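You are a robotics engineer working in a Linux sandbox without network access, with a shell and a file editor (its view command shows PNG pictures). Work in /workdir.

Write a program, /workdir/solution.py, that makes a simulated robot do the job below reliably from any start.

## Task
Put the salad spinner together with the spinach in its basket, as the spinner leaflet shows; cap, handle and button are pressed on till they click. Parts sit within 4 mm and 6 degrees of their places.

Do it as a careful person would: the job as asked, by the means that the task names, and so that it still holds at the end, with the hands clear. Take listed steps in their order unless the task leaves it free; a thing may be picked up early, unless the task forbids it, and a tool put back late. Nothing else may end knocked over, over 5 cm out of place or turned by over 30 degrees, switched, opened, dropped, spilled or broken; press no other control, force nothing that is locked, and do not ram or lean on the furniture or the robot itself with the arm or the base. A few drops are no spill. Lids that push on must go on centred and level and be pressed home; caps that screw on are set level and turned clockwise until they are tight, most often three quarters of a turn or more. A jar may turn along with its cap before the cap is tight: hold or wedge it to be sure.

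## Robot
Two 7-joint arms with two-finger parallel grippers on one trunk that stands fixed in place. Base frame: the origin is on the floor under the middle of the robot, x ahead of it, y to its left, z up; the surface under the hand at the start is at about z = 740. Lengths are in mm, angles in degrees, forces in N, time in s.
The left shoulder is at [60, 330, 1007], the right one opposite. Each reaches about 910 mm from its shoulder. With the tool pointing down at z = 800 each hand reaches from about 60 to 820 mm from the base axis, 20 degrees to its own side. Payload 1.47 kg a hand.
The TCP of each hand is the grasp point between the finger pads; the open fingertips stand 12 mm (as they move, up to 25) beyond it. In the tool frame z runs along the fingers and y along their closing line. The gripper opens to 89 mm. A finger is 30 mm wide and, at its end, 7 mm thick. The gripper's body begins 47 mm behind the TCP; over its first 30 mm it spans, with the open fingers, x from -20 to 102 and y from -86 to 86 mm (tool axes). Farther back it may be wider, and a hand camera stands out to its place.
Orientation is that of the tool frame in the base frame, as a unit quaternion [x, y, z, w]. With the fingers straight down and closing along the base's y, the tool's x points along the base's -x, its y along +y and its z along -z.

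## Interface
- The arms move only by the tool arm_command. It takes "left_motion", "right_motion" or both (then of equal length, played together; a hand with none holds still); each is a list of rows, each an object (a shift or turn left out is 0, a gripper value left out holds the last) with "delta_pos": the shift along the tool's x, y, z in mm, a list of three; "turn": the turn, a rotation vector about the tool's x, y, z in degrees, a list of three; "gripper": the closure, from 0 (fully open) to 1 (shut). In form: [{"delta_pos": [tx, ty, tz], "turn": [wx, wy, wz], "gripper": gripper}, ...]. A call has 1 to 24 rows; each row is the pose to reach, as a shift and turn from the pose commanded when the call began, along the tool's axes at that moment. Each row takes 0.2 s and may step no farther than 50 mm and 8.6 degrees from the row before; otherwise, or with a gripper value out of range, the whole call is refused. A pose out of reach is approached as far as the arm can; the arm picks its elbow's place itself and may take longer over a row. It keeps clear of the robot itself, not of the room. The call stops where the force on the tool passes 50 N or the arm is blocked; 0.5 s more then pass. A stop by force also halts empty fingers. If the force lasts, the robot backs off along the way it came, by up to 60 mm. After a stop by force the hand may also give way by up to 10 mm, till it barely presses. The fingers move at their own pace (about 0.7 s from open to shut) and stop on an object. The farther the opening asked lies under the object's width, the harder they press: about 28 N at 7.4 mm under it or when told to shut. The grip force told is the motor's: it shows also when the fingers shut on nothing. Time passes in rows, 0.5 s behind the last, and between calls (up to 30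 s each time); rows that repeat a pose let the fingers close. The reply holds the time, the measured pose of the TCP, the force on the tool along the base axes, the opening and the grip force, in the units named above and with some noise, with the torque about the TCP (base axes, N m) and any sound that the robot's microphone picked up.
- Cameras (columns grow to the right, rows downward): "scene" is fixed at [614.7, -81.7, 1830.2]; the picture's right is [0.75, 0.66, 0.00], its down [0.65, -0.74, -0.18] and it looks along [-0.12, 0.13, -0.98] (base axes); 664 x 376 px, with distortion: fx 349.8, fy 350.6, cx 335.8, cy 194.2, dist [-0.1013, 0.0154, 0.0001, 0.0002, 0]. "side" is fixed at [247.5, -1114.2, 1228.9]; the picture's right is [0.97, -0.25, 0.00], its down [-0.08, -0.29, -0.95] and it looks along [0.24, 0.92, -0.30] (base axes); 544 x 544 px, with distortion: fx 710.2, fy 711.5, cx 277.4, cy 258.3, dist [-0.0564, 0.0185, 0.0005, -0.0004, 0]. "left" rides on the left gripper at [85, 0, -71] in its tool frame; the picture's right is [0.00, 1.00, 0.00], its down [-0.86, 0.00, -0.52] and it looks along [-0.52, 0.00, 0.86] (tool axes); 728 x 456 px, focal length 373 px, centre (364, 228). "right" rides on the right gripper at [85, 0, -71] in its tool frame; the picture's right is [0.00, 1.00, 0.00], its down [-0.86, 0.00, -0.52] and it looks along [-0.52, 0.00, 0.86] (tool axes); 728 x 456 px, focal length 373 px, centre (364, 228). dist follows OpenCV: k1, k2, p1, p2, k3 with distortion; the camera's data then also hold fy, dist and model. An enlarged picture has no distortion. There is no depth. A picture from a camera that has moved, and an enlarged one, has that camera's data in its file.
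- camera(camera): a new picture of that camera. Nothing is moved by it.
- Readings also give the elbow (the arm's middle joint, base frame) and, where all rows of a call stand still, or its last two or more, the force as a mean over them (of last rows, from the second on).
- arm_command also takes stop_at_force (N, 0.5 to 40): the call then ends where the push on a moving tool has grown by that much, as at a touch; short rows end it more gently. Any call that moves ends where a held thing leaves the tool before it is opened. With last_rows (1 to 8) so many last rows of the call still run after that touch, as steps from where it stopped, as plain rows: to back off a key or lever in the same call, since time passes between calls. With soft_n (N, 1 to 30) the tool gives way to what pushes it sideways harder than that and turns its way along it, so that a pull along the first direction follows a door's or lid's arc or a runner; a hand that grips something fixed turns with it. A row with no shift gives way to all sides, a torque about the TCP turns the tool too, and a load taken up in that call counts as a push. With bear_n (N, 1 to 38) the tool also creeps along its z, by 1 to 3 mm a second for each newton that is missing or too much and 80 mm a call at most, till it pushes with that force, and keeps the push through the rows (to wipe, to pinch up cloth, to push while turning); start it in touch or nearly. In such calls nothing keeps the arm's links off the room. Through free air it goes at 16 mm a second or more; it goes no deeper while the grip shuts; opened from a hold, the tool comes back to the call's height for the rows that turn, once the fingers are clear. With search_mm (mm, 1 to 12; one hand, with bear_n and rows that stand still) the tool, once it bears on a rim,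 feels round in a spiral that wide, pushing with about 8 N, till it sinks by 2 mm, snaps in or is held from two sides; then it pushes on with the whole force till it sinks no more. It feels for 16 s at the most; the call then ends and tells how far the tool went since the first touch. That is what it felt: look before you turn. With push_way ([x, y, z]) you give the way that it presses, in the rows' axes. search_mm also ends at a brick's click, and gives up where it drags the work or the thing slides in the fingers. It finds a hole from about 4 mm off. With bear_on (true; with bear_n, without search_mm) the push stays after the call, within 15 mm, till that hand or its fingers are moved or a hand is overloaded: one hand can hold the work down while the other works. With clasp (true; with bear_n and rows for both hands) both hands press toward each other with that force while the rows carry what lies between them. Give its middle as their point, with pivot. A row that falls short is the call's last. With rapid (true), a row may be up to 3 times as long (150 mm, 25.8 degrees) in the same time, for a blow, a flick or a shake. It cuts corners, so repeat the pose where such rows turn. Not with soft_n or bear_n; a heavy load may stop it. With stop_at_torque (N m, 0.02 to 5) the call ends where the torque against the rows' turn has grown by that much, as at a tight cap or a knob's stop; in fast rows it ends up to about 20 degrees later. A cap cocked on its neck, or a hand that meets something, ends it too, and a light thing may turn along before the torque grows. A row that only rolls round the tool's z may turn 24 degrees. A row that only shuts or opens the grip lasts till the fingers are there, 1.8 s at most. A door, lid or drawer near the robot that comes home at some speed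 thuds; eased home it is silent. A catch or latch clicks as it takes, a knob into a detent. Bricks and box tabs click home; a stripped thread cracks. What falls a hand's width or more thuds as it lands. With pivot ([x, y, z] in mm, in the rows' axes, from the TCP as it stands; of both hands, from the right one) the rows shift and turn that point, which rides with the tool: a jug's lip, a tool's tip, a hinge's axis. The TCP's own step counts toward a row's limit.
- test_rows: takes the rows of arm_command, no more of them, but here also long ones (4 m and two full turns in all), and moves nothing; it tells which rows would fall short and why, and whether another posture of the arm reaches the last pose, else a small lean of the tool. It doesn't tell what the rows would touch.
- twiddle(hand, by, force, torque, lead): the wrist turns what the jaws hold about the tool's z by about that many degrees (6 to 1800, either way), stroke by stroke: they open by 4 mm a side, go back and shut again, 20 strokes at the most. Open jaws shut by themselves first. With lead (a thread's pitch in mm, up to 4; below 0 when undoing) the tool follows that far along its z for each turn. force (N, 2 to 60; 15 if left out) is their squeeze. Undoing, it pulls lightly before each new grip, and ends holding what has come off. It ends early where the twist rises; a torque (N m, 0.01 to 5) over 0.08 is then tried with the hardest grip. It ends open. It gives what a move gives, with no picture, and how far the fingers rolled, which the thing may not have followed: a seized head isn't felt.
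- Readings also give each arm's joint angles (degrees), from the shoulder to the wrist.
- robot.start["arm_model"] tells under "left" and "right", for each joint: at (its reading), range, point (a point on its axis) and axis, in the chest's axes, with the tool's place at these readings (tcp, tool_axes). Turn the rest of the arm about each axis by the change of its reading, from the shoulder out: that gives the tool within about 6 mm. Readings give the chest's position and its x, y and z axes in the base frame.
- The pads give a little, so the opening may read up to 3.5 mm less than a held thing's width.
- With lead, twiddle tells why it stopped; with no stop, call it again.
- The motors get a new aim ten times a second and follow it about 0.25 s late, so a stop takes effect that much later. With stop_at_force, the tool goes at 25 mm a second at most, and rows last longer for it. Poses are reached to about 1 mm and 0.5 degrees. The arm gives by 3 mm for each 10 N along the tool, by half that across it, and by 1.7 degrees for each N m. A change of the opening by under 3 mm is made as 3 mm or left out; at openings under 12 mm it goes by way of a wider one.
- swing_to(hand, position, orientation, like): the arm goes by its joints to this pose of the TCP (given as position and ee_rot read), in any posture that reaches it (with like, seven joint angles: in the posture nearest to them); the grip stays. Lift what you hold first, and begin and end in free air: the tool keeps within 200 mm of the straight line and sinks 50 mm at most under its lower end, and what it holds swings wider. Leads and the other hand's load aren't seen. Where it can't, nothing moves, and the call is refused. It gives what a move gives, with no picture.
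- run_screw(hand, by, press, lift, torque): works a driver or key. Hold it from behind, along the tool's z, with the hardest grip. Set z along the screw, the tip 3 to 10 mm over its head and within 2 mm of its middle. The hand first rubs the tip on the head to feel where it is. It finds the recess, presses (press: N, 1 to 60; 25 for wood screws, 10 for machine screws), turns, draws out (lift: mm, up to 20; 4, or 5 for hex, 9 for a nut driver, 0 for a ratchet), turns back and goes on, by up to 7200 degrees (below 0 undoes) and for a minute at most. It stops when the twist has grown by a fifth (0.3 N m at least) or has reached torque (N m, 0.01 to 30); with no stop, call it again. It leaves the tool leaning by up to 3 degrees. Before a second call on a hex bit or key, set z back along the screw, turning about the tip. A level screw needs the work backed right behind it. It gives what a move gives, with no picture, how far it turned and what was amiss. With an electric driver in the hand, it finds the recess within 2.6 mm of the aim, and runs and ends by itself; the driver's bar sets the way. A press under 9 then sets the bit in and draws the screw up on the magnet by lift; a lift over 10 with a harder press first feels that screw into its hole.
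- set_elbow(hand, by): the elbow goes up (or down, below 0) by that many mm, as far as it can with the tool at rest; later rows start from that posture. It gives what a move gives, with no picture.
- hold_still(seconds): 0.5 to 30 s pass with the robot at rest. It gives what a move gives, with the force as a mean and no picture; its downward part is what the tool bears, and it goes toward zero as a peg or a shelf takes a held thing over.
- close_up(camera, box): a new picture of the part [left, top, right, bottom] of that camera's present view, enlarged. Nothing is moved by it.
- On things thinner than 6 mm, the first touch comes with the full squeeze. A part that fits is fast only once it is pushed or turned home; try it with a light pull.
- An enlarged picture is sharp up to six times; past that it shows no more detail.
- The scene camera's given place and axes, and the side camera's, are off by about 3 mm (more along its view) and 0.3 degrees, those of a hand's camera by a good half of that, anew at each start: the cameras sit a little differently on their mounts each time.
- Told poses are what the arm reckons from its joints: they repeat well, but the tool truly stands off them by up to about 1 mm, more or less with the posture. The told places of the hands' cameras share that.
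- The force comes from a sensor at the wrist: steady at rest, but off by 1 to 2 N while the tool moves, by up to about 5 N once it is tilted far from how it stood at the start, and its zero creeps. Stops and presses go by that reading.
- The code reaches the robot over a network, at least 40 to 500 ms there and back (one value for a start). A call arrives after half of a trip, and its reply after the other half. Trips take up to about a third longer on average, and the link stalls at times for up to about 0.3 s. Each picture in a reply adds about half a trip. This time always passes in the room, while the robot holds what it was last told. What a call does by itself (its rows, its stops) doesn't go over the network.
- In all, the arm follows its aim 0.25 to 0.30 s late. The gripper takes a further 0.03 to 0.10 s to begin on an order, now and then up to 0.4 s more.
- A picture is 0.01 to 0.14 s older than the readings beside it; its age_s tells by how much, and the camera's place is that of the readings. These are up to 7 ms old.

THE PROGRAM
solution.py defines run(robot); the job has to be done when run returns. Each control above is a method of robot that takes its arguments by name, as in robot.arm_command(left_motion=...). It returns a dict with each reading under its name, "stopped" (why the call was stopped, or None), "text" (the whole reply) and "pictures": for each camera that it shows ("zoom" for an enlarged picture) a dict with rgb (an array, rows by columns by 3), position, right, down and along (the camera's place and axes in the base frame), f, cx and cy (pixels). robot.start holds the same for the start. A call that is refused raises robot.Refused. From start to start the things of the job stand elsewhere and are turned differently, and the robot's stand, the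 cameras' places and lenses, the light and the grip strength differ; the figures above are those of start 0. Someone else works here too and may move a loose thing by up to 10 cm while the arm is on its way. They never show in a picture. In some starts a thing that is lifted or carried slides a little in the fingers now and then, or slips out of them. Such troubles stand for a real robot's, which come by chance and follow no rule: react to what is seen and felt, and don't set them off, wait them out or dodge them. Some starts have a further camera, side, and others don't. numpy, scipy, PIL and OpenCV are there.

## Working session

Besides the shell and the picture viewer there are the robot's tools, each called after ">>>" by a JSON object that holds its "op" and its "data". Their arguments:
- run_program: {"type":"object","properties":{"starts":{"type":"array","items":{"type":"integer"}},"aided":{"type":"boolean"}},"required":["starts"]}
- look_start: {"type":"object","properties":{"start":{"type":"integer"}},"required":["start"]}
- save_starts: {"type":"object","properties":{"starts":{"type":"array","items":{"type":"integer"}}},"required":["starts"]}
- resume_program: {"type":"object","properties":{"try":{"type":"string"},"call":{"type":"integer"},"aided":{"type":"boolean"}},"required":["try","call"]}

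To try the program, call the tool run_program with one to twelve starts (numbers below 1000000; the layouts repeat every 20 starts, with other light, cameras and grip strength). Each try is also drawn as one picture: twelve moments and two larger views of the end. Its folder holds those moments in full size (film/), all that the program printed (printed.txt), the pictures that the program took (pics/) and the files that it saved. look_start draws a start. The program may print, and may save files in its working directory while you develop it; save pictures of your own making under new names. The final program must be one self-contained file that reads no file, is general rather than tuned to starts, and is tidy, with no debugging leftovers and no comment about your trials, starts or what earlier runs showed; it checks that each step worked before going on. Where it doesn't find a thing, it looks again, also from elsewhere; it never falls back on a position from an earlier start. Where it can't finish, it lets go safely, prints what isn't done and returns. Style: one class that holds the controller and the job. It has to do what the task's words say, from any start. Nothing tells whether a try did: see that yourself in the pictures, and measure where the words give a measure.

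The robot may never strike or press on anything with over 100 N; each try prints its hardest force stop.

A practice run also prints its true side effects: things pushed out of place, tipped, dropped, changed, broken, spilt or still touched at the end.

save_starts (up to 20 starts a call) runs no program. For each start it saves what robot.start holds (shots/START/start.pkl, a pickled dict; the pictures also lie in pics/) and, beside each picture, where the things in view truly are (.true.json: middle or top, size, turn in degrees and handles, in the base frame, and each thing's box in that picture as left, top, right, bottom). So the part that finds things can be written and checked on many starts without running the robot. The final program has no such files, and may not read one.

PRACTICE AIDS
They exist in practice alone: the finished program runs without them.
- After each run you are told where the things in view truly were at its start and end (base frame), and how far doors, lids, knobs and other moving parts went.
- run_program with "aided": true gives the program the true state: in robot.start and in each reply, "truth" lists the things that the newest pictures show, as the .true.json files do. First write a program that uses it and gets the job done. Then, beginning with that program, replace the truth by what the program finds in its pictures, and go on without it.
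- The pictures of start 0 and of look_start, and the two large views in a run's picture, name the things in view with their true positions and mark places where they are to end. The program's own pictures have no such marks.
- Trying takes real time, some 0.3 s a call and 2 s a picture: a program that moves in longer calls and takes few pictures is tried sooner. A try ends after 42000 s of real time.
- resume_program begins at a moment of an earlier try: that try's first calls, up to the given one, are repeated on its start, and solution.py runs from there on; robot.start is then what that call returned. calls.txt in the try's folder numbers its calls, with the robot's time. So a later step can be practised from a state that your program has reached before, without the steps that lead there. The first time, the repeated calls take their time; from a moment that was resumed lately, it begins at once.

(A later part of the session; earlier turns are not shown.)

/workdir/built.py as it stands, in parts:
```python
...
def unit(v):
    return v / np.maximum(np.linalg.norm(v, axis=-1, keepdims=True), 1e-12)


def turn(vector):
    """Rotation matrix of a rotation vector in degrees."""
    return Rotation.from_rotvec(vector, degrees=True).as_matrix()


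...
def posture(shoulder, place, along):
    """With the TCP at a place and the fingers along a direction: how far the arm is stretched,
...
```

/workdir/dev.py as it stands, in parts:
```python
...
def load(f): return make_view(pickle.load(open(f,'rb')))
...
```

```bash
cd /workdir && cat tails/collect.py && cat dev.py models.py
```

```text
import pickle
class J:
    def __init__(self, robot):
        self.robot=robot; self.state=dict(robot.start); self.k=0; self.truth={}
        model=robot.start['arm_model']; chest=frame(robot.start['chest position'],np.array(robot.start['chest axes']).T)
        self.shoulder={h:apply(chest,model[h]['point'][1]) for h in SIDE}
    def tool(self,hand): return frame(self.state[hand+'_position'],Rotation.from_quat(self.state[hand+'_ee_rot']).as_matrix())
    def play(self,hand,poses,opening=None,**options):
        for i in range(0,len(poses),24):
            back=inverse(self.tool(hand))
            rows=[dict(delta_pos=(back@p)[:3,3].tolist(),turn=turn_of(back@p).tolist()) for p in poses[i:i+24]]
            if opening is not None: rows[0]['gripper']=1-opening/WIDEST
            r=self.robot.arm_command(**{hand+'_motion':rows},**options); self.state.update(r)
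            t=self.tool(hand)
            print(hand,poses[i:i+24][-1][:3,3].round(1),r[hand+'_position'],r[hand+'_joint angles'],'roll',round(wrist_roll(self.shoulder[hand],t),1),'stretch',round(posture(self.shoulder[hand],t[:3,3],t[:3,2])[0]),r['stopped'])
    def across(self,hand,goal,**kw):
        start=self.tool(hand); sh=self.shoulder[hand]
        first=wrist_roll(sh,start); skew=wrap(-SIDE[hand]*self.state[hand+'_joint angles'][6]-first)
        first=-SIDE[hand]*self.state[hand+'_joint angles'][6]-skew
        last=np.clip(wrap(wrist_roll(sh,goal)+skew),-170,170)-skew
        path=[rolled(sh,start[:3,3]+t*(goal-start)[:3,3],unit(start[:3,2]+t*(goal-start)[:3,2]),first+t*(last-first)) for t in np.linspace(0,1,25)]
        self.play(hand,in_steps(path,35),**kw)
    def keep(self,hand,r,key,name):
        self.k+=1
        for t in r.get('truth') or []: self.truth[(t['name'],tuple(t['centre']))]=t
        pickle.dump(dict(r['pictures'][key],tool=self.tool(hand),opening=self.state[hand+'_opening'],truth=r.get('truth')),open('%02d_%s.pkl'%(self.k,name),'wb'))
    def zoom(self,hand,P,radius,name):
        l=apply(inverse(self.tool(hand)@LENS),P); c=FOCAL*l[:2]/l[2]+PICTURE/2
        half=PICTURE/2*np.clip(radius*FOCAL/l[2]/228,1/6,1); c=np.clip(c,half,PICTURE-half)
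        self.keep(hand,self.robot.close_up(camera=hand,box=np.round([*(c-half),*(c+half)]).astype(int).tolist()),'zoom',name)
def run(robot):
    j=J(robot)
    for h in SIDE:
        j.across(h,looking(np.array([520,260*SIDE[h],744.]),430,180,0))
    for h in SIDE: j.keep(h,robot.camera(camera=h),h,'over')
    T=list(j.truth.values()); B=np.array([t for t in T if 'bowl' in t['name']][0]['centre'])
    for t in T:
        k=t['name'].split()[-1]
        if k in PARTS:
            P=np.array(t['centre']); h='left' if P[1]>=B[1] else 'right'
            j.zoom(h,P,max(t['size'][:2])/2+22,k)
    for h in SIDE:
        j.across(h,looking(B+[0,0,47],450,-90*SIDE[h],55)); j.zoom(h,B+[0,0,47],130,'bowl_side')
    r=robot.test_rows(right_motion=[dict(delta_pos=[0,0,100]),dict(delta_pos=[0,900,100]),dict(turn=[0,0,170])]); print(r)
import glob,pickle,json,sys
_src=''.join(open(f).read() for f in sorted(glob.glob('/workdir/src/[a-y]_*.py')))
exec(compile(_src,'/workdir/built.py','exec'))
open('/workdir/built.py','w').write(_src)
np.set_printoptions(precision=2,suppress=True,linewidth=200)
def load(f): return make_view(pickle.load(open(f,'rb')))
def overlay(view,items,others=(),gamma=0.8,s=1):
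    im=(255*(view.rgb/255)**gamma).astype(np.uint8)[:,:,::-1].copy()
    if s!=1: im=cv2.resize(im,None,fx=s,fy=s,interpolation=cv2.INTER_CUBIC)
    for shape,pose in items:
        P,_=contour(view,shape,pose,others)
        for q in (project(view,apply(pose,P))+0.5)*s-0.5: cv2.circle(im,(int(round(q[0]*8)),int(round(q[1]*8))),5,(255,0,255),-1,cv2.LINE_AA,3)
    return im
def sheet(ims,out,cols=3,scale=1):
    h=max(i.shape[0] for i in ims); w=max(i.shape[1] for i in ims)
    W=np.zeros((h*((len(ims)+cols-1)//cols),w*cols,3),np.uint8)
    for k,i in enumerate(ims): W[k//cols*h:k//cols*h+i.shape[0],k%cols*w:k%cols*w+i.shape[1]]=i
    if scale!=1: W=cv2.resize(W,None,fx=scale,fy=scale,interpolation=cv2.INTER_AREA)
    cv2.imwrite(out,W)
from dev import *
def arc(r,z,f,n=5): return [(r-f+f*np.cos(a),z-f+f*np.sin(a)) for a in np.linspace(0,np.pi/2,n)]
M={
'wheel':(dict(tip=30.7,root=28.1,tw=0.89,rw=1.96,h=13,hole=5.47,pr=3.5,px=21,ph=27,pc=2.6,pt=2),
  lambda p:[loft([(0,0),(p.tip,0),(p.tip,p.h),(0,p.h)],cogs(30,p.root/p.tip,p.tw/p.tip,p.rw/p.tip)),loft([(p.hole+2,p.h),(p.hole,p.h),(p.hole,0)],solid=False),
            loft([(p.pr+2,p.h),(p.pr,p.h),(p.pr,p.ph-p.pc),(p.pt,p.ph),(0,p.ph)],at=(p.px,0))]),
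'gear':(dict(tip=13,root=10.4,tw=0.92,rw=1.8,h=16,sq=4.45),
  lambda p:[loft([(0,0),(p.tip,0),(p.tip,p.h),(0,p.h)],cogs(12,p.root/p.tip,p.tw/p.tip,p.rw/p.tip)),loft([(p.sq+2,p.h),(p.sq,p.h),(p.sq,0)],SQUARE,solid=False)]),
'cap':(dict(r=9.5,h=15,f=2.01),lambda p:[loft([(0,0),(p.r,0),*arc(p.r,p.h,p.f),(0,p.h)])]),
'button':(dict(r=13,h=30,f=2.7,hz=20,s=9,c=2.7,cr=7),lambda p:[loft([(0,0),(p.cr,0),(p.s,p.c),(p.s,p.hz),(p.r,p.hz),*arc(p.r,p.h,p.f),(0,p.h)])]),
'handle':(dict(r=11.5,h=36,f=4,z1=18.6,z2=22.8,s=9),lambda p:[loft([(0,0),(p.s,0),(p.s,p.z1),(p.r,p.z2),*arc(p.r,p.h,p.f),(0,p.h)])]),
'lid':(dict(r=89,l0=79,l1=81,z0=6,h=10,c=1.0,hole=7.8,sx=-50,so=14.5,si=9.5,sh=26,sc=0.8,ax=42,ar=5,ah=24,pr=3.5,ph=33,pc=2.5,pt=2),
  lambda p:[loft([(p.hole,p.z0),(p.l0,0),(p.l1,4),(p.l1,p.z0),(p.r,p.z0),(p.r,p.h-p.c),(p.r-p.c,p.h),(p.hole,p.h),(p.hole,p.z0)],ring(96)),
            loft([(p.so+2,p.h),(p.so,p.h),(p.so,p.sh-p.sc),(p.so-p.sc,p.sh),(p.si,p.sh),(p.si,p.h)],at=(p.sx,0)),
            loft([(p.ar+2,p.h),(p.ar,p.h),(p.ar,p.ah),(p.pr,p.ah),(p.pr,p.ph-p.pc),(p.pt,p.ph),(0,p.ph)],at=(p.ax,0))]),
'disc':(dict(r=75,l0=67.4,l1=69.3,z0=6,h=8,hr=12,hh=18,jr=7,jh=23,jc=1,sq=4,sh=39,st=2,top=43),
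  lambda p:[loft([(0,0),(p.l0,0),(p.l1,4),(p.l1,p.z0),(p.r,p.z0),(p.r,p.h),(p.hr,p.h),(p.hr,p.hh),(p.jr,p.hh),(p.jr,p.jh-p.jc),(p.jr-p.jc,p.jh),(0,p.jh)],ring(96)),
            loft([(p.sq,p.jh),(p.sq,p.sh),(p.st,p.top),(0,p.top)],SQUARE)]),
'basket':(dict(r0=58,ro=74,ri=71,h=72,hb=66,rb=73,ho=10.5,hi=5.7,hh=14.3,f=3),
  lambda p:[loft([(p.hi,0),(p.r0,0),(p.rb,p.hb),(p.ro,p.h),(p.ri,p.h),(p.r0-2.5,p.f),(p.ho,p.f),(p.ho,p.hh),(p.hi,p.hh),(p.hi,0)],ring(96))]),
'bowl':(dict(r0=64,r1=71,z1=10,ro=86,ri=83.5,h=95,dr=16,dz=4,dh=8,pr=5,ph=24,pc=5.2,pt=1.5),
  lambda p:[loft([(0,0),(p.r0,0),(p.r1,p.z1),(p.ro,p.h),(p.ri,p.h),(p.ri-1,p.h-6)],ring(96),solid=False),loft([(0,p.dz),(p.dr,p.dz),(p.dr,p.dh),(p.pr,p.dh),(p.pr,p.ph-p.pc),(p.pt,p.ph),(0,p.ph)])]),
'spinach':(dict(r=20,h=40,f=6),lambda p:[loft([(0,0),(p.r-p.f,0),(p.r,p.f),(p.r,p.h-p.f),(p.r-p.f,p.h),(0,p.h)])]),
}
S={k:fn(Record(**d)) for k,(d,fn) in M.items()}
def loadx(f,**kw):
    d=pickle.load(open(f,'rb')); v=make_view(d,d.get('tool'),d.get('opening') or 0,**kw); v.truth=d.get('truth') or []; return v
def tpose(t):
    k=t['name'].split()[-1]; c=np.array(t['centre']); h={'lid':33,'disc':43,'wheel':27}.get(k,t['size'][2])
    return upright([c[0],c[1],(c[2]-h/2+t['foot_top_z'][0]+t['foot_top_z'][1]-h)/3],t['yaw'])
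def tp(v):
    return {t['name'].split()[-1]:tpose(t) for t in v.truth if t['name'].split()[-1] in M and t['tilt']<3}
```

```bash
cd /workdir && cat lib2.py && cat t10.py t12.py && ls runs runs/014* | head -80
```

```text
import pickle
DOWN=np.diag([-1.,1.,-1.])
SH={'left':np.array([60,330,1007.]),'right':np.array([60,-330,1007.])}
def down(p,yaw,pitch=0): return frame(p,turn(yaw*Z)@DOWN@turn(pitch*Y))
class Ex:
    def __init__(s,robot):
        s.r=robot; s.st=dict(robot.start); s.aim={h:s.tool(h) for h in SH}; s.T={}; s.note(robot.start); s.k=0
    def note(s,r):
        tr=r.get('truth') or []
        for n in set(t['name'] for t in tr): s.T[n.split()[-1]]=[t for t in tr if t['name']==n]
    def t(s,n,i=0):
        t=s.T[n][i]; return np.array([*t['centre'][:2],t['foot_top_z'][0]]),t['yaw']
    def show(s,*ns):
        for n in ns:
            for t in s.T[n]: print('   TRUTH',n,t['centre'],t['yaw'],t['tilt'],t['foot_top_z'],{k:v for k,v in t.items() if k not in('name','centre','yaw','tilt','foot_top_z','box','size')})
    def tool(s,h): return frame(s.st[h+'_position'],Rotation.from_quat(s.st[h+'_ee_rot']).as_matrix())
    def az(s,h,p): return bearing(p[:3,3]-SH[h])
    def play(s,h,poses,g=None,verbose=False,**kw):
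        for i in range(0,len(poses),20):
            b=poses[i:i+20]; back=inverse(s.aim[h])
            rows=[dict(delta_pos=(back@p)[:3,3].tolist(),turn=turn_of(back@p).tolist()) for p in b]
            if g is not None:
                for r in rows: r['gripper']=g
            r=s.r.arm_command(**{h+'_motion':rows},**kw); s.st.update(r); s.note(r)
            extra=[l for l in r['text'].split('\n') if not l.startswith(('left_','right_','time','chest','left joints','right joints'))]
            print(h[0],np.round(b[-1][:3,3],1),'->',r[h+'_position'],'F',r[h+'_contact_force'],'o',r[h+'_opening'],r[h+'_grip_force'],'J',*np.round(r[h+'_joint angles']).astype(int).tolist(),[e[:150] for e in extra] or '')
            if verbose: print(r['text'])
            if r['stopped'] or 'bear_n' in kw or 'soft_n' in kw:
                s.aim[h]=s.tool(h); return r['stopped']
            s.aim[h]=b[-1]
    def line(s,h,b,step=40,dyaw=0,**kw):
        a=s.aim[h]; w=turn_of(a[:3,:3].T@turn(-dyaw*Z)@b[:3,:3]); d=b[:3,3]-a[:3,3]
        n=max(1,int(np.ceil(max(np.linalg.norm(d)/step,(abs(dyaw)+np.linalg.norm(w))/8))))
        return s.play(h,[frame(a[:3,3]+d*t,turn(dyaw*t*Z)@a[:3,:3]@turn(w*t)) for t in np.arange(1,n+1)/n],**kw)
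    def wound(s,h,p): 
        az=s.az(h,p); return az+(bearing(p[:3,1])-90-az)%360
    def go(s,h,b,**kw): return s.line(h,b,dyaw=s.wound(h,b)-s.wound(h,s.aim[h]),**kw)
    def travel(s,h,b,z=900,**kw):
        a=s.aim[h]
        if a[2,3]<z-1: s.line(h,shifted(a,Z*(z-a[2,3])),step=25)
        s.go(h,shifted(b,Z*max(0,z-b[2,3])),step=30,**kw)
        if b[2,3]<z: s.line(h,b,step=25)
    def fine(s,h,b):
        for i in range(3):
            e=b[:3,3]-s.tool(h)[:3,3]
            if np.linalg.norm(e)<0.5: break
            s.play(h,[shifted(s.aim[h],e)]*2)
    def rel(s,h,d,step=25,**kw): return s.line(h,shifted(s.aim[h],np.array(d,float)),step=step,**kw)
    def grip(s,h,o): s.play(h,[s.aim[h]],g=float(np.clip(1-o/88.8,0,1)))
    def cam(s,c,name):
        r=s.r.camera(camera=c); s.note(r); s.save(r['pictures'][c],name,c,r)
    def save(s,pic,name,c,r):
        s.k+=1; name='%02d_%s'%(s.k,name)
        cv2.imwrite(name+'.png',pic['rgb'][:,:,::-1]); pickle.dump(dict(pic,tool=s.tool(c) if c in SH else None,opening=s.st.get(c+'_opening'),truth=r.get('truth')),open(name+'.pkl','wb'))
    def zoom(s,h,P,hw,name):
        T=s.tool(h); R=T[:3,:3]; A=np.array([[0,1,0],[-.8563,0,-.5165],[-.5165,0,.8563]])@R.T
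        l=A@(np.array(P)-apply(T,[85,0,-71])); u,v=373.4*l[:2]/l[2]+[364,228]
        w=min(max(hw*373.4/l[2],60.7),364); hh=w*456/728; u=np.clip(u,w,728-w); v=np.clip(v,hh,456-hh)
        r=s.r.close_up(camera=h,box=[round(u-w),round(v-hh),round(u+w),round(v+hh)]); s.note(r); s.save(r['pictures']['zoom'],name,h,r)
    def watch(s,h,P,dist=450,elev=35):
        side=1 if h=='left' else -1
        R=down([0,0,0],-90*side,-(59-elev))[:3,:3]
        if (R@[-.5165,0,.8563])[2]<-np.sin(np.radians(elev))-0.05: R=down([0,0,0],-90*side,59-elev)[:3,:3]
        return frame(np.array(P)-R@(np.array([85,0,-71])+dist*np.array([-.5165,0,.8563])),R)
def pick(x,h,P,yaw,tipz,w,name,tip=25):
    x.travel(h,down(P+[0,0,tipz+tip+45],yaw),g=1-(w+9)/88.8); x.fine(h,down(P+[0,0,tipz+tip+45],yaw))
    x.rel(h,[0,0,-25]); x.rel(h,[0,0,-20],step=3,stop_at_force=3)
    x.grip(h,0); hold=inverse(x.tool(h))@upright(P)
    x.rel(h,[0,0,25],step=10); x.zoom(h,P+[0,0,35],60,name+'_held'); return hold
def centre(x,h,name,Q,off=np.zeros(3)):
    P,_=x.t(name); d=np.array([*(Q-P-off)[:2],0]); print('d',d); x.fine(h,shifted(x.tool(h),d))
def first(x):
    L,R='left','right'
    B,_=x.t('bowl')
    x.travel(R,x.watch(R,B+[0,0,95]),z=1000)
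    P,_=x.t('basket'); yaw=70
    pick(x,L,P,yaw,4.5,21,'basket')
    x.travel(L,down(B+[0,0,165],yaw-30)); x.zoom(R,B+[0,0,110],190,'basket_hover'); B,_=x.t('bowl'); centre(x,L,'basket',B)
    x.rel(L,[0,0,-100]); x.rel(L,[0,0,-35],step=2,stop_at_force=3)
    x.grip(L,33); x.rel(L,[0,0,120]); x.cam(L,'basket_done'); x.show('basket','bowl')
    x.cam('scene','scene')
    P,py=x.t('disc'); yaw=py+180
    pick(x,L,P,yaw,25,8,'disc')
    x.travel(L,down(B+[0,0,185],yaw)); x.zoom(R,B+[0,0,110],150,'disc_hover'); centre(x,L,'disc',B)
    x.rel(L,[0,0,-45]); x.rel(L,[0,0,-25],step=2,stop_at_force=3)
    x.grip(L,20); x.rel(L,[0,0,80]); x.cam(L,'disc_done'); x.show('disc','basket','bowl')
    x.travel(L,x.watch(L,B+[0,0,95]),z=960); x.grip(L,88)
    x.cam('scene','scene'); x.cam(R,'r')
    P,ly=x.t('lid'); u=heading(ly)
    pick(x,R,P-50*u,-180,11.5,29,'lid')
    x.travel(R,down(B-50*u+[0,0,135+36.5],-180)); x.zoom(L,B+[0,0,110],150,'lid_hover'); centre(x,R,'lid',B)
    x.rel(R,[0,0,-20]); x.rel(R,[0,0,-35],step=2,stop_at_force=3)
    x.grip(R,38); x.rel(R,[0,0,70]); x.cam(R,'lid_done'); x.show('lid','disc','basket','bowl')
    C,ly=x.t('lid'); u=heading(ly); D,dy=x.t('disc')
    x.cam('scene','scene')
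    P,py=x.t('gear'); yaw=-90+wrap(py,90)
    pick(x,R,P,yaw,7.5,24,'gear')
    x.travel(R,down(D+[0,0,43+25+32],-90+wrap(dy,90))); x.zoom(R,D+[0,0,50],60,'gear_hover')
    centre(x,R,'gear',D)
    x.rel(R,[0,0,-20]); x.rel(R,[0,0,-30],step=2,stop_at_force=3)
    x.grip(R,33); x.rel(R,[0,0,50]); x.zoom(R,D+[0,0,30],60,'gear_done'); x.show('gear','disc','lid')
    x.cam('scene','scene')
    P,py=x.t('wheel'); off=180 if abs(wrap(py-20))<50 else 0
    pick(x,R,P+20.65*heading(py),py+off,15,7,'wheel')
    A=C+42.5*u
    x.travel(R,down(A+20.65*u+[0,0,33.4+45+40],ly+off)); x.zoom(R,A+[0,0,40],70,'wheel_hover')
    centre(x,R,'wheel',A)
    x.rel(R,[0,0,-40]); x.rel(R,[0,0,-32],step=2,stop_at_force=3)
    x.grip(R,18); x.rel(R,[0,0,50]); x.zoom(R,A+[0,0,20],70,'wheel_done'); x.show('wheel','gear','disc','lid')
    x.cam('scene','scene')
    P,py=x.t('cap')
    pick(x,R,P,-90,7.5,19,'cap')
    x.travel(R,down(A+[0,0,33.4+15+32],ly)); x.zoom(R,A+[0,0,40],50,'cap_hover')
    centre(x,R,'cap',A)
    x.rel(R,[0,0,-10]); x.rel(R,[0,0,-20],step=2,stop_at_force=3); x.zoom(R,A+[0,0,30],40,'cap_in'); x.show('cap')
    x.grip(R,28); x.rel(R,[0,0,40]); x.zoom(R,A+[0,0,30],60,'cap_done'); x.show('cap','wheel','gear','disc','lid')
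def press(x,h,P,yaw,name):
    x.travel(h,down(P+[0,0,25+15],yaw),z=P[2]+50); x.grip(h,0)
    x.rel(h,[0,0,-22],step=2,stop_at_force=3)
    for f in (8,14,20,28,37):
        x.play(h,[x.aim[h]]*8,bear_n=f,soft_n=1); x.zoom(h,P,40,name+'_press'); x.show(name,'bowl','wheel')
    x.play(h,[x.aim[h]]*8,bear_n=1,soft_n=1)
    x.rel(h,[0,0,30]); x.aim[h]=x.tool(h); x.zoom(h,P,60,name+'_pressed'); x.show(name,'lid','bowl')
from models import *
import time,collections
def lying(p,yaw): 
    R=turn(yaw*Z)@turn(84*Y); return frame(p+[0,0,10.8]-R@[0,0,18],R)
def runviews(r,cal=True):
    fs=sorted(glob.glob(r+'/*.pkl')); C={}
    for h,f in zip(SIDE,fs):
        v=loadx(f); C[h]=dict(shift=camera_shift(v)*cal,balance=colour_balance(v))
    over=[loadx(f,**C[h]) for h,f in zip(SIDE,fs)]
    T={(t['name'],tuple(t['centre'])):t for v in over for t in v.truth}
    Z_=[]
    for f in fs[2:-2]:
        v=loadx(f); h='left' if v.origin[1]>0 else 'right'; Z_.append((f[:-4].split('_')[-1],h,loadx(f,**C[h])))
    return over,list(T.values()),Z_,C
if __name__=='__main__':
  E=collections.defaultdict(list); ims=[]
  for r in sorted(glob.glob('runs/015_*')):
    over,T,Z_,C=runviews(r,int(sys.argv[1]))
    for k,h,v in Z_:
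        if len(sys.argv)>2 and k not in sys.argv[2:]: continue
        c=v.origin+v.axes.T@np.array([*((np.array([363.5,227.5])-v.centre)/v.focal),1])*430
        t=min((t for t in T if t['name'].endswith(k)),key=lambda t:np.linalg.norm((t['centre']-c)[:2])); P=tpose(t); P[2,3]=round(P[2,3]/4)*4
        if sample(clear_of_fingers(v),project(v,P[:3,3])[None])[0]<.5 or not in_picture(v,project(v,P[:3,3]),20): continue
        t0=time.time(); p=PARTS[k]
        sp=spots(v,p,np.array([*P[:2,3]+[4,-3],740 if k=='bowl' else 744]),12,1)
        if not sp: print("none",r,k); continue
        sc,g=sp[0]
        if k=='spinach': pose,s=upright(g),sc
        elif k=='handle':
            pose,s=measure(v,p,[lying(g,y) for y in range(0,360,15)],lattice(np.zeros(3),6,1),[2,2,1,2,2,8]); pose=frame(apply(pose,[0,0,18]),upright(g,bearing(pose[:3,2])-180)[:3,:3]); P[2,3]=754.8
        else: pose,s=measure(v,p,[upright(g)],lattice(np.zeros(3),4,1),[2,2,3,.3,.3,5 if p.period else 0],turn_known=False)
        e=[*(pose-P)[:3,3],wrap(bearing(pose[:3,0])-t['yaw'],p.period or 360) if p.period or k=='handle' else 0,s,sc,np.linalg.norm((g-P[:3,3])[:2]),time.time()-t0]
        E[k].append(e)
        if np.linalg.norm(e[:2])>4.5 or abs(e[3])>4 or s<0.4: print(r,k,np.array(e)); ims.append(overlay(v,[(p.shape,pose)]))
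  for k,e in E.items(): e=np.array(e); print('%8s'%k,len(e),'mean',e.mean(0),'sd',e.std(0)[:4],'min',e.min(0)[4:6])
  if ims: sheet(ims[:12],'v.png',3,0.7)
from models import *
rng=np.random.default_rng(0); ims=[]
for g,held,base in (('basket','basket','bowl'),('disc','disc','basket'),('lid','lid','disc')):
  for f in sorted(glob.glob(f'runs/01[0-4]*/*_{g}_hover.pkl')):
    v=loadx(f); P=tp(v)
    if held not in P or base not in P or np.linalg.norm(v.origin-P[base][:3,3])<330: print('skip',f); continue
    for rep in range(2):
        sh=lattice(np.zeros(3),6,1.2,np.eye(3)); R={}
        for k,o in ((base,held),(held,base)):
            R[k]=measure(v,PARTS[k],[shifted(P[k],rng.normal(0,2,3))],sh,[3,3,3,.3,.3,0],[(PARTS[o].shape,P[o])] if k==base else [])
        e={k:(R[k][0]-P[k])[:3,3] for k in R}
        print(f[5:],'base',e[base],round(R[base][1],2),'held',e[held],round(R[held][1],2),'rel',e[held]-e[base])
    ims.append(overlay(v,[(PARTS[k].shape,R[k][0]) for k in R],[(PARTS[held].shape,R[held][0])]))
sheet(ims[:9],'v.png',3,0.8)
runs:
002_start0
003_start0
004_start0
005_start0
006_start0
007_start0
008_start19
009_start19
010_start2
011_start2
012_start2
013_start6
014_start10
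015_start100
015_start101
015_start102
015_start103
015_start104
015_start105
015_start106
015_start107
015_start108
015_start109
015_start111
015_start117

runs/014_start10:
01_basket_held.pkl
01_basket_held.png
02_basket_hover.pkl
02_basket_hover.png
03_basket_done.pkl
03_basket_done.png
04_scene.pkl
04_scene.png
05_disc_held.pkl
05_disc_held.png
06_disc_hover.pkl
06_disc_hover.png
07_disc_done.pkl
07_disc_done.png
08_scene.pkl
08_scene.png
09_r.pkl
09_r.png
10_lid_held.pkl
10_lid_held.png
11_lid_hover.pkl
11_lid_hover.png
12_lid_done.pkl
12_lid_done.png
13_scene.pkl
13_scene.png
14_gear_held.pkl
14_gear_held.png
15_gear_hover.pkl
15_gear_hover.png
16_gear_done.pkl
16_gear_done.png
17_scene.pkl
17_scene.png
18_wheel_held.pkl
18_wheel_held.png
19_wheel_hover.pkl
19_wheel_hover.png
20_wheel_done.pkl
20_wheel_done.png
21_scene.pkl
21_scene.png
22_cap_held.pkl
22_cap_held.png
23_cap_hover.pkl
23_cap_hover.png
24_cap_in.pkl
24_cap_in.png
25_cap_done.pkl
25_cap_done.png
26_cap_press.pkl
26_cap_press.png
```

View /workdir/start0/pics/000_scene.png

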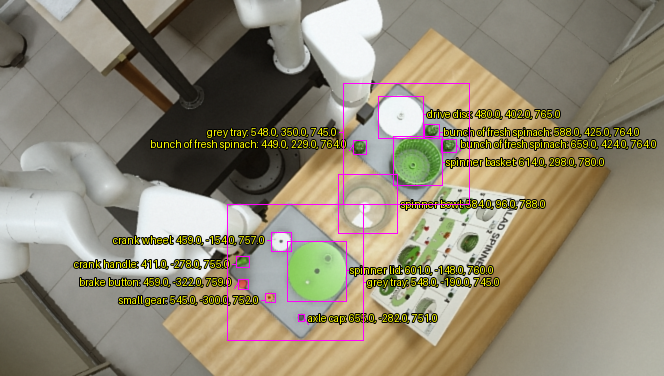

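View /workdir/start0/pics/000_side.png

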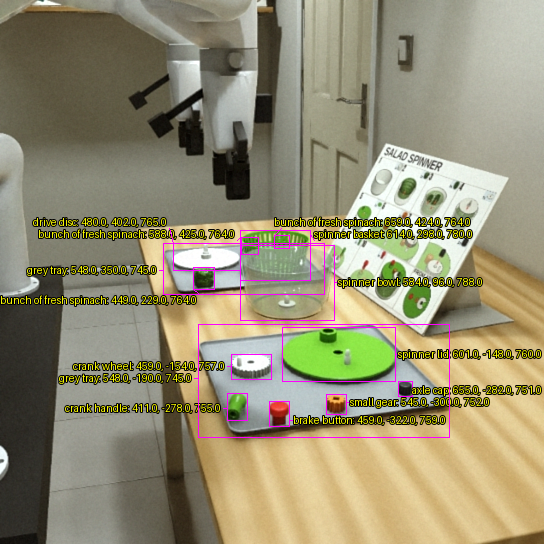

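```bash
cd /workdir && ls runs/014_start10 | tail -n +52 | tr '\n' ' '; cat mont.py; python3 mont.py v.png 4 0 0.62 runs/014_start10/{01_basket_held,05_disc_held,10_lid_held,14_gear_held,15_gear_hover,18_wheel_held,19_wheel_hover,22_cap_held,23_cap_hover}.png runs/014_start10/*handle_h*.png runs/014_start10/*button_h*.png
```

```text
26_cap_press.png 27_cap_press.pkl 27_cap_press.png 28_cap_press.pkl 28_cap_press.png 29_cap_press.pkl 29_cap_press.png 30_cap_press.pkl 30_cap_press.png 31_cap_pressed.pkl 31_cap_pressed.png 32_scene.pkl 32_scene.png 33_handle.pkl 33_handle.png 34_handle_held.pkl 34_handle_held.png 35_handle_high.pkl 35_handle_high.png 36_handle_hover.pkl 36_handle_hover.png 37_handle_hover.pkl 37_handle_hover.png 38_handle_in.pkl 38_handle_in.png 39_handle_done.pkl 39_handle_done.png 40_handle_press.pkl 40_handle_press.png 41_handle_press.pkl 41_handle_press.png 42_handle_press.pkl 42_handle_press.png 43_handle_press.pkl 43_handle_press.png 44_handle_press.pkl 44_handle_press.png 45_handle_pressed.pkl 45_handle_pressed.png 46_scene.pkl 46_scene.png 47_button_held.pkl 47_button_held.png 48_button_hover.pkl 48_button_hover.png 49_button_in.pkl 49_button_in.png 50_button_done.pkl 50_button_done.png 51_button_press.pkl 51_button_press.png 52_button_press.pkl 52_button_press.png 53_button_press.pkl 53_button_press.png 54_button_press.pkl 54_button_press.png 55_button_press.pkl 55_button_press.png 56_button_pressed.pkl 56_button_pressed.png 57_end.pkl 57_end.png 58_end_side.pkl 58_end_side.png calls.txt film film.png pics printed.txt solution.py import sys
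from PIL import Image, ImageDraw
def mont(files,out,cols=3,rot=0,scale=1.0):
    ims=[Image.open(f).convert('RGB').rotate(rot) for f in files]
    w=int(max(i.size[0] for i in ims)*scale); h=int(max(i.size[1] for i in ims)*scale)
    W=Image.new('RGB',(cols*w,((len(ims)+cols-1)//cols)*h))
    for i,m in enumerate(ims):
        m=m.resize((int(m.size[0]*scale),int(m.size[1]*scale)),Image.LANCZOS) if scale!=1 else m
        ImageDraw.Draw(m).text((3,3),'/'.join(files[i].split('/')[-2:]),fill=(255,0,255))
        W.paste(m,((i%cols)*w,(i//cols)*h))
    W.save(out)
if __name__=='__main__':
    mont(sys.argv[5:],sys.argv[1],int(sys.argv[2]),int(sys.argv[3]),float(sys.argv[4]))
```

View /workdir/v.png

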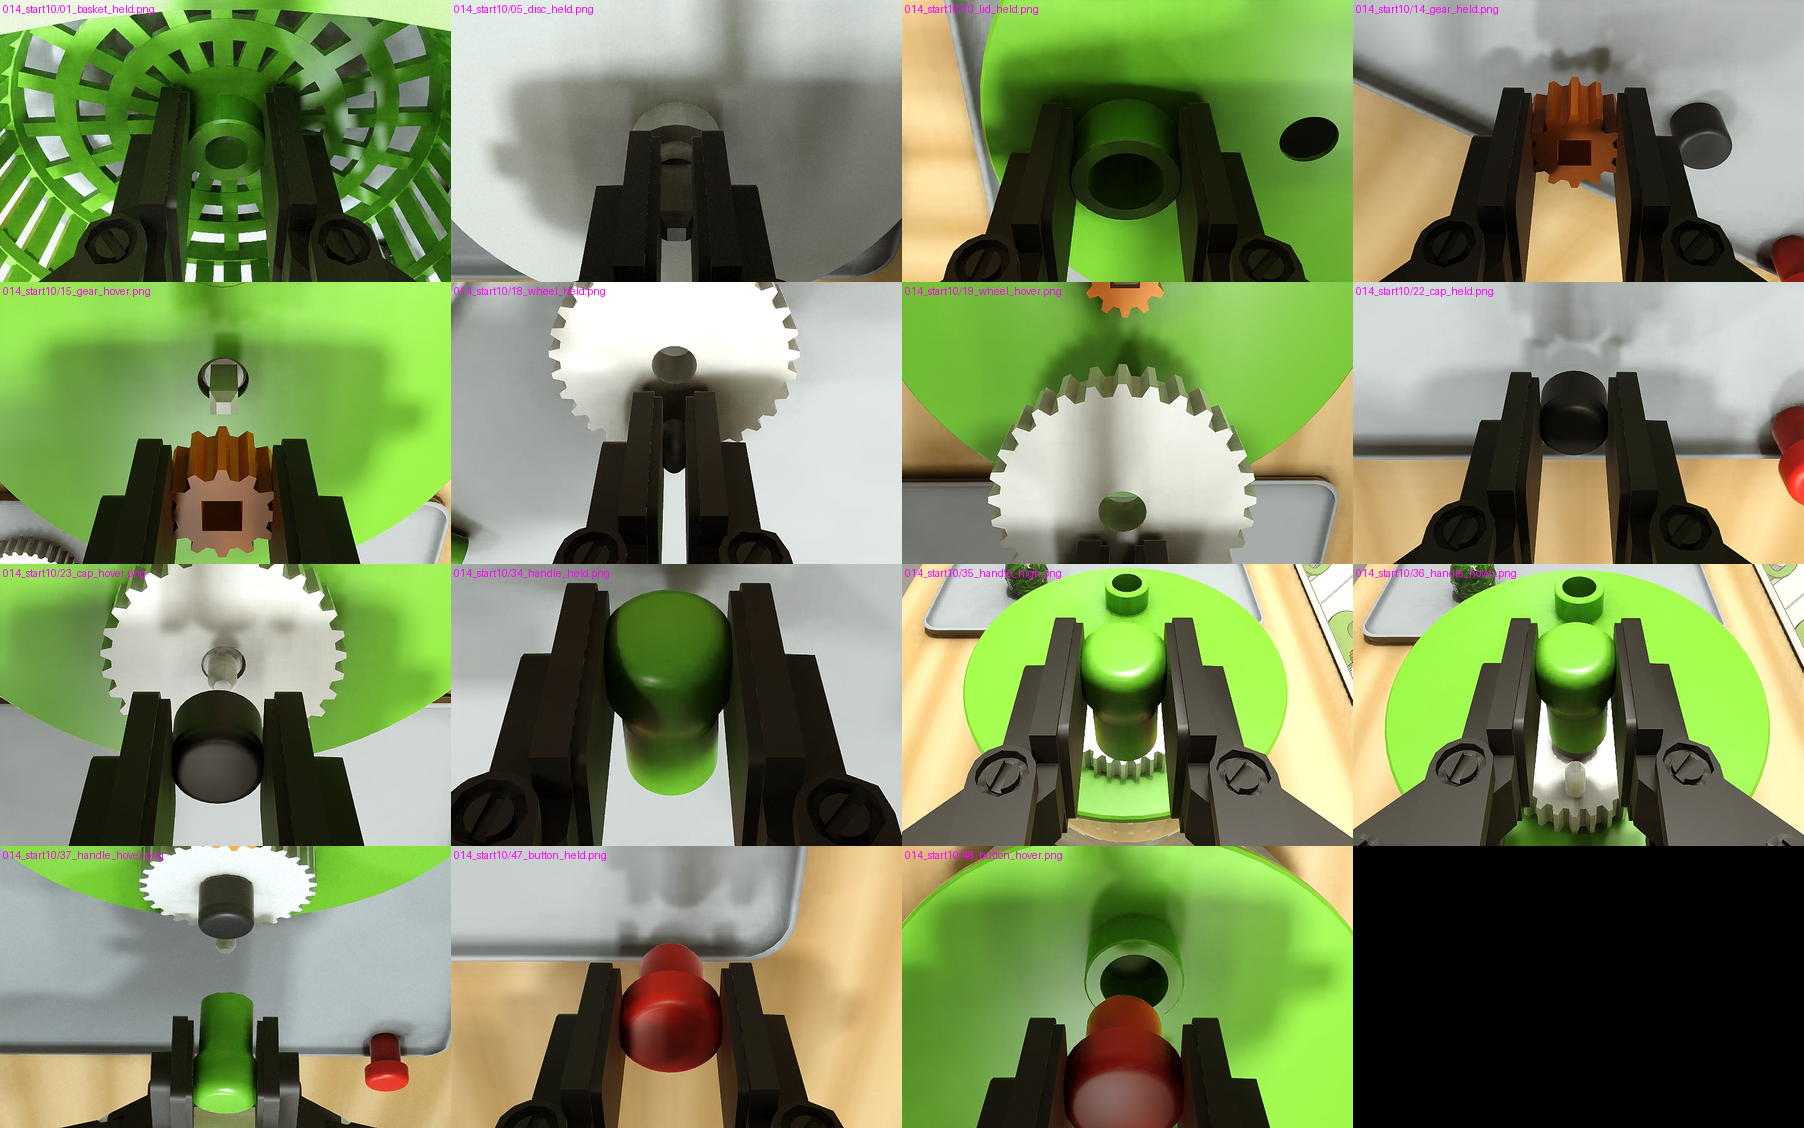

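```bash
cd /workdir && cat exp_left.py | head -40; cat > t13.py <<'E'
from models import *
import collections
D=collections.defaultdict(list)
for s in range(20):
    T={}
    for f in glob.glob(f'shots/{s}/pics/*.true.json'):
        j=json.load(open(f)); j=j if isinstance(j,list) else j.get('things',j)
        for t in j: T[(t['name'],tuple(t['centre']))]=t
    T=list(T.values()); B=np.array([t for t in T if t['name'].endswith('bowl')][0]['centre'])
    for t in T:
        k=t['name'].split()[-1]; c=np.array(t['centre'])
        sh=np.array([60,330 if c[1]>B[1] or k=='bowl' else -330,1007])
        st=[posture(sh,np.array([*c[:2],z]),turn(-p*unit(np.cross(Z,c-sh)))@-Z)[0] for z,p in((780,0),(900,0),(900,12),(900,24))]
        D[k].append([c[0]-B[0],c[1]-B[1],*st,t['foot_top_z'][0],t['yaw'],*t['size'][:2]])
for k,d in D.items():
    d=np.array(d); print('%8s'%k,len(d),'min',d.min(0).round(),'max',d.max(0).round(),(d[:,3]>635).sum())
E
python3 t13.py
```

```text
def first(x):
    L,R='left','right'
    B,_=x.t('bowl')
    x.travel(R,x.watch(R,B+[0,0,95]),z=1000)
    P,_=x.t('basket'); yaw=70
    pick(x,L,P,yaw,4.5,21,'basket')
    x.travel(L,down(B+[0,0,165],yaw-30)); x.zoom(R,B+[0,0,110],190,'basket_hover'); B,_=x.t('bowl'); centre(x,L,'basket',B)
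    x.rel(L,[0,0,-100]); x.rel(L,[0,0,-35],step=2,stop_at_force=3)
    x.grip(L,33); x.rel(L,[0,0,120]); x.cam(L,'basket_done'); x.show('basket','bowl')
    x.cam('scene','scene')
    P,py=x.t('disc'); yaw=py+180
    pick(x,L,P,yaw,25,8,'disc')
    x.travel(L,down(B+[0,0,185],yaw)); x.zoom(R,B+[0,0,110],150,'disc_hover'); centre(x,L,'disc',B)
    x.rel(L,[0,0,-45]); x.rel(L,[0,0,-25],step=2,stop_at_force=3)
    x.grip(L,20); x.rel(L,[0,0,80]); x.cam(L,'disc_done'); x.show('disc','basket','bowl')
    x.travel(L,x.watch(L,B+[0,0,95]),z=960); x.grip(L,88)
    x.cam('scene','scene'); x.cam(R,'r')
    P,ly=x.t('lid'); u=heading(ly)
    pick(x,R,P-50*u,-180,11.5,29,'lid')
    x.travel(R,down(B-50*u+[0,0,135+36.5],-180)); x.zoom(L,B+[0,0,110],150,'lid_hover'); centre(x,R,'lid',B)
    x.rel(R,[0,0,-20]); x.rel(R,[0,0,-35],step=2,stop_at_force=3)
    x.grip(R,38); x.rel(R,[0,0,70]); x.cam(R,'lid_done'); x.show('lid','disc','basket','bowl')
    C,ly=x.t('lid'); u=heading(ly); D,dy=x.t('disc')
    x.cam('scene','scene')
    P,py=x.t('gear'); yaw=-90+wrap(py,90)
    pick(x,R,P,yaw,7.5,24,'gear')
    x.travel(R,down(D+[0,0,43+25+32],-90+wrap(dy,90))); x.zoom(R,D+[0,0,50],60,'gear_hover')
    centre(x,R,'gear',D)
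    x.rel(R,[0,0,-20]); x.rel(R,[0,0,-30],step=2,stop_at_force=3)
    x.grip(R,33); x.rel(R,[0,0,50]); x.zoom(R,D+[0,0,30],60,'gear_done'); x.show('gear','disc','lid')
    x.cam('scene','scene')
    P,py=x.t('wheel'); off=180 if abs(wrap(py-20))<50 else 0
    pick(x,R,P+20.65*heading(py),py+off,15,7,'wheel')
    A=C+42.5*u
    x.travel(R,down(A+20.65*u+[0,0,33.4+45+40],ly+off)); x.zoom(R,A+[0,0,40],70,'wheel_hover')
    centre(x,R,'wheel',A)
    x.rel(R,[0,0,-40]); x.rel(R,[0,0,-32],step=2,stop_at_force=3)
    x.grip(R,18); x.rel(R,[0,0,50]); x.zoom(R,A+[0,0,20],70,'wheel_done'); x.show('wheel','gear','disc','lid')
    x.cam('scene','scene')
    P,py=x.t('cap')
    bowl 20 min [   0.    0.  368.  393.  339.  287.  740. -172.  172.  172.] max [  0.   0. 605. 621. 568. 518. 740. 169. 172. 172.] 0
  basket 20 min [ 16. 202. 376. 401. 347. 295. 744. -93. 148. 148.] max [137. 235. 603. 619. 566. 516. 744. -85. 148. 148.] 0
 spinach 60 min [-144.  133.  241.  278.  225.  171.  740. -165.   40.   40.] max [246. 420. 702. 716. 663. 614. 744. 158.  40.  40.] 5
    disc 20 min [-121.  306.  232.  270.  216.  162.  744.  -93.  150.  150.] max [  3. 339. 450. 471. 417. 367. 744. -85. 150. 150.] 0
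     lid 20 min [  17. -244.  373.  398.  344.  292.  744.  -91.  178.  174.] max [ 124. -213.  579.  595.  542.  492.  744.  -88.  178.  174.] 0
    gear 20 min [ -39. -402.  337.  364.  310.  258.  744. -168.   23.   23.] max [ 180. -333.  626.  641.  588.  539.  744.  164.   23.   23.] 1
   wheel 20 min [-134. -250.  226.  265.  212.  158.  744. -169.   58.   58.] max [ -24. -150.  441.  462.  409.  358.  744.  139.   58.   58.] 0
     cap 20 min [ -95. -404.  222.  262.  209.  155.  744. -128.   19.   19.] max [ 133. -294.  600.  616.  563.  513.  744.  177.   19.   19.] 0
  handle 20 min [-173. -374.  194.  238.  186.  132.  741. -179.   23.   23.] max [ -60. -242.  405.  428.  374.  323.  742.  145.   23.   23.] 0
  button 20 min [-125. -418.  235.  273.  219.  165.  744. -116.   26.   26.] max [ 127. -333.  572.  589.  536.  486.  744.  160.   26.   26.] 0
    tray 35 min [ -52. -286.  304.  334.  280.  227.  740.  -93.  290.  310.] max [ 71. 287. 527. 545. 491. 441. 740. -85. 290. 310.] 0
 leaflet 4 min [285. -59. 665. 680. 627. 578. 740. -93. 420. 193.] max [376.  37. 751. 763. 711. 662. 740. -79. 420. 193.] 4
```

```bash
cd /workdir && cat > t14.py <<'E'
from models import *
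for s in range(20):
    T={}
    for f in glob.glob(f'shots/{s}/pics/*.true.json'):
        j=json.load(open(f)); j=j if isinstance(j,list) else j.get('things',j)
        for t in j: T[(t['name'],tuple(t['centre']))]=t
    T=list(T.values()); B=np.array([t for t in T if t['name'].endswith('bowl')][0]['centre'])
    print(s,B[:2].round(),[(t['name'].split()[-1],*(np.array(t['centre'])-B)[:2].round().astype(int).tolist(),round(t['foot_top_z'][0]),*([round(t['yaw'])] if 'leafl' in t['name'] else [])) for t in T if (t['centre'][0]-B[0]>125 or t['foot_top_z'][0]<741 and 'spinach' in t['name'])])
E
python3 t14.py; grep -l spinach runs/01*/solution.py | head -3; grep -n -i -A14 "spinach" runs/010_start2/solution.py | tail -40; python3 mont.py v.png 4 0 0.7 shots/{1,3,4,5,7,8,9,11,12,13,14,15,16,17,18,19}/pics/*scene.png
```

```text
0 [584.  96.] []
1 [579.  27.] []
2 [498.  76.] [('spinach', 182, 397, 740)]
3 [620.  25.] []
4 [642. -23.] []
5 [643.  36.] [('spinach', 133, 327, 744)]
6 [494. -16.] [('spinach', 162, 361, 744)]
7 [407. -25.] [('spinach', 133, 370, 744), ('gear', 134, -364, 744), ('leaflet', 335, 37, 740, -92)]
8 [565. 113.] []
9 [611.  83.] [('spinach', 148, 378, 744), ('gear', 140, -375, 744)]
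10 [571. -12.] []
11 [602. -12.] [('spinach', 138, 362, 744), ('cap', 133, -351, 744)]
12 [451.  32.] [('spinach', 177, 362, 740), ('leaflet', 290, -59, 740, -90)]
13 [632.  31.] []
14 [590.  38.] [('spinach', 240, 401, 740), ('gear', 139, -390, 744)]
15 [458.  15.] [('spinach', 163, 345, 744), ('gear', 145, -355, 744)]
16 [461.  37.] [('spinach', 160, 376, 740), ('leaflet', 285, 13, 740, -93)]
17 [429.  81.] [('basket', 135, 217, 744), ('spinach', 246, 408, 740), ('spinach', 148, 393, 744), ('gear', 155, -376, 744), ('leaflet', 376, -53, 740, -79)]
18 [609. -67.] [('spinach', 213, 420, 740), ('spinach', 147, 359, 744), ('gear', 144, -373, 744)]
19 [427.  81.] [('basket', 137, 217, 744), ('spinach', 183, 336, 744), ('gear', 180, -358, 744), ('button', 127, -361, 744)]
runs/010_start2/solution.py
runs/015_start100/solution.py
runs/015_start101/solution.py
261:    # spinach
262-    x.cam('scene','scene')
263:    SP=[x.t('spinach',i)[0] for i in range(len(x.T['spinach']))]
264-    for i,P in enumerate(SP):
265-        x.travel(L,down(P+[0,0,110],yaw),g=1-60/88.8); x.zoom(L,P+[0,0,20],50,'sp')
266-        x.line(L,down(P+[0,0,8+22],yaw),step=10)
267-        for o in [46,42,39,36,33][:5 if i==0 else 4]:
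268-            x.grip(L,o)
269-            if i==0: x.zoom(L,P+[0,0,20],50,'sp_o%d'%o)
270-        hold=x.tool(L)[:3,3]-P
271-        x.rel(L,[0,0,30],step=10); x.zoom(L,P+[0,0,50],50,'sp_held')
272-        y=[30,150,270][i]
273-        Q=B+heading(y)*31+[0,0,10.4]
274-        x.travel(L,down(Q+[0,0,hold[2]+110],y)); x.cam(L,'sp_hover')
275-        x.rel(L,[0,0,-80]); x.rel(L,[0,0,-26],step=2,stop_at_force=3)
276:        x.grip(L,46); x.rel(L,[0,0,120]); x.cam(L,'sp_done'); x.show('spinach','basket','bowl')
277-    # disc
278-    x.cam('scene','scene')
279-    P,py=x.t('disc'); yaw=py+180
280-    x.travel(L,down(P+[0,0,120],yaw),g=1-20/88.8); x.cam(L,'disc'); P,py=x.t('disc')
281-    x.line(L,down(P+[0,0,75],yaw)); x.fine(L,down(P+[0,0,75],yaw))
282-    x.line(L,down(P+[0,0,24+25],yaw),step=3,stop_at_force=3)
283-    x.grip(L,0); hold=x.tool(L)[:3,3]-P
284-    x.rel(L,[0,0,20],step=10); x.cam(L,'disc_held')
285-    x.travel(L,down(B+hold+[0,0,135],yaw)); x.zoom(R,B+[0,0,110],150,'disc_hover'); x.show('disc','basket','bowl')
286-    x.go(R,x.watch(R,B+[0,0,135],380,0)); x.zoom(R,B+[0,0,135],95,'disc_side');  x.zoom(R,B+[70,0,135],20,'disc_side_z')
287-    x.go(R,x.watch(R,B+[0,0,95]))
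288-    B,_=x.t('basket'); P,_=x.t('disc'); d=np.array([*(B-P)[:2],0]); print('d',d)
289-    x.rel(L,d+[0,0,-45]); x.rel(L,[0,0,-25],step=2,stop_at_force=3)
290-    x.zoom(R,B+[0,0,50],150,'disc_in'); x.show('disc','basket','bowl')
```

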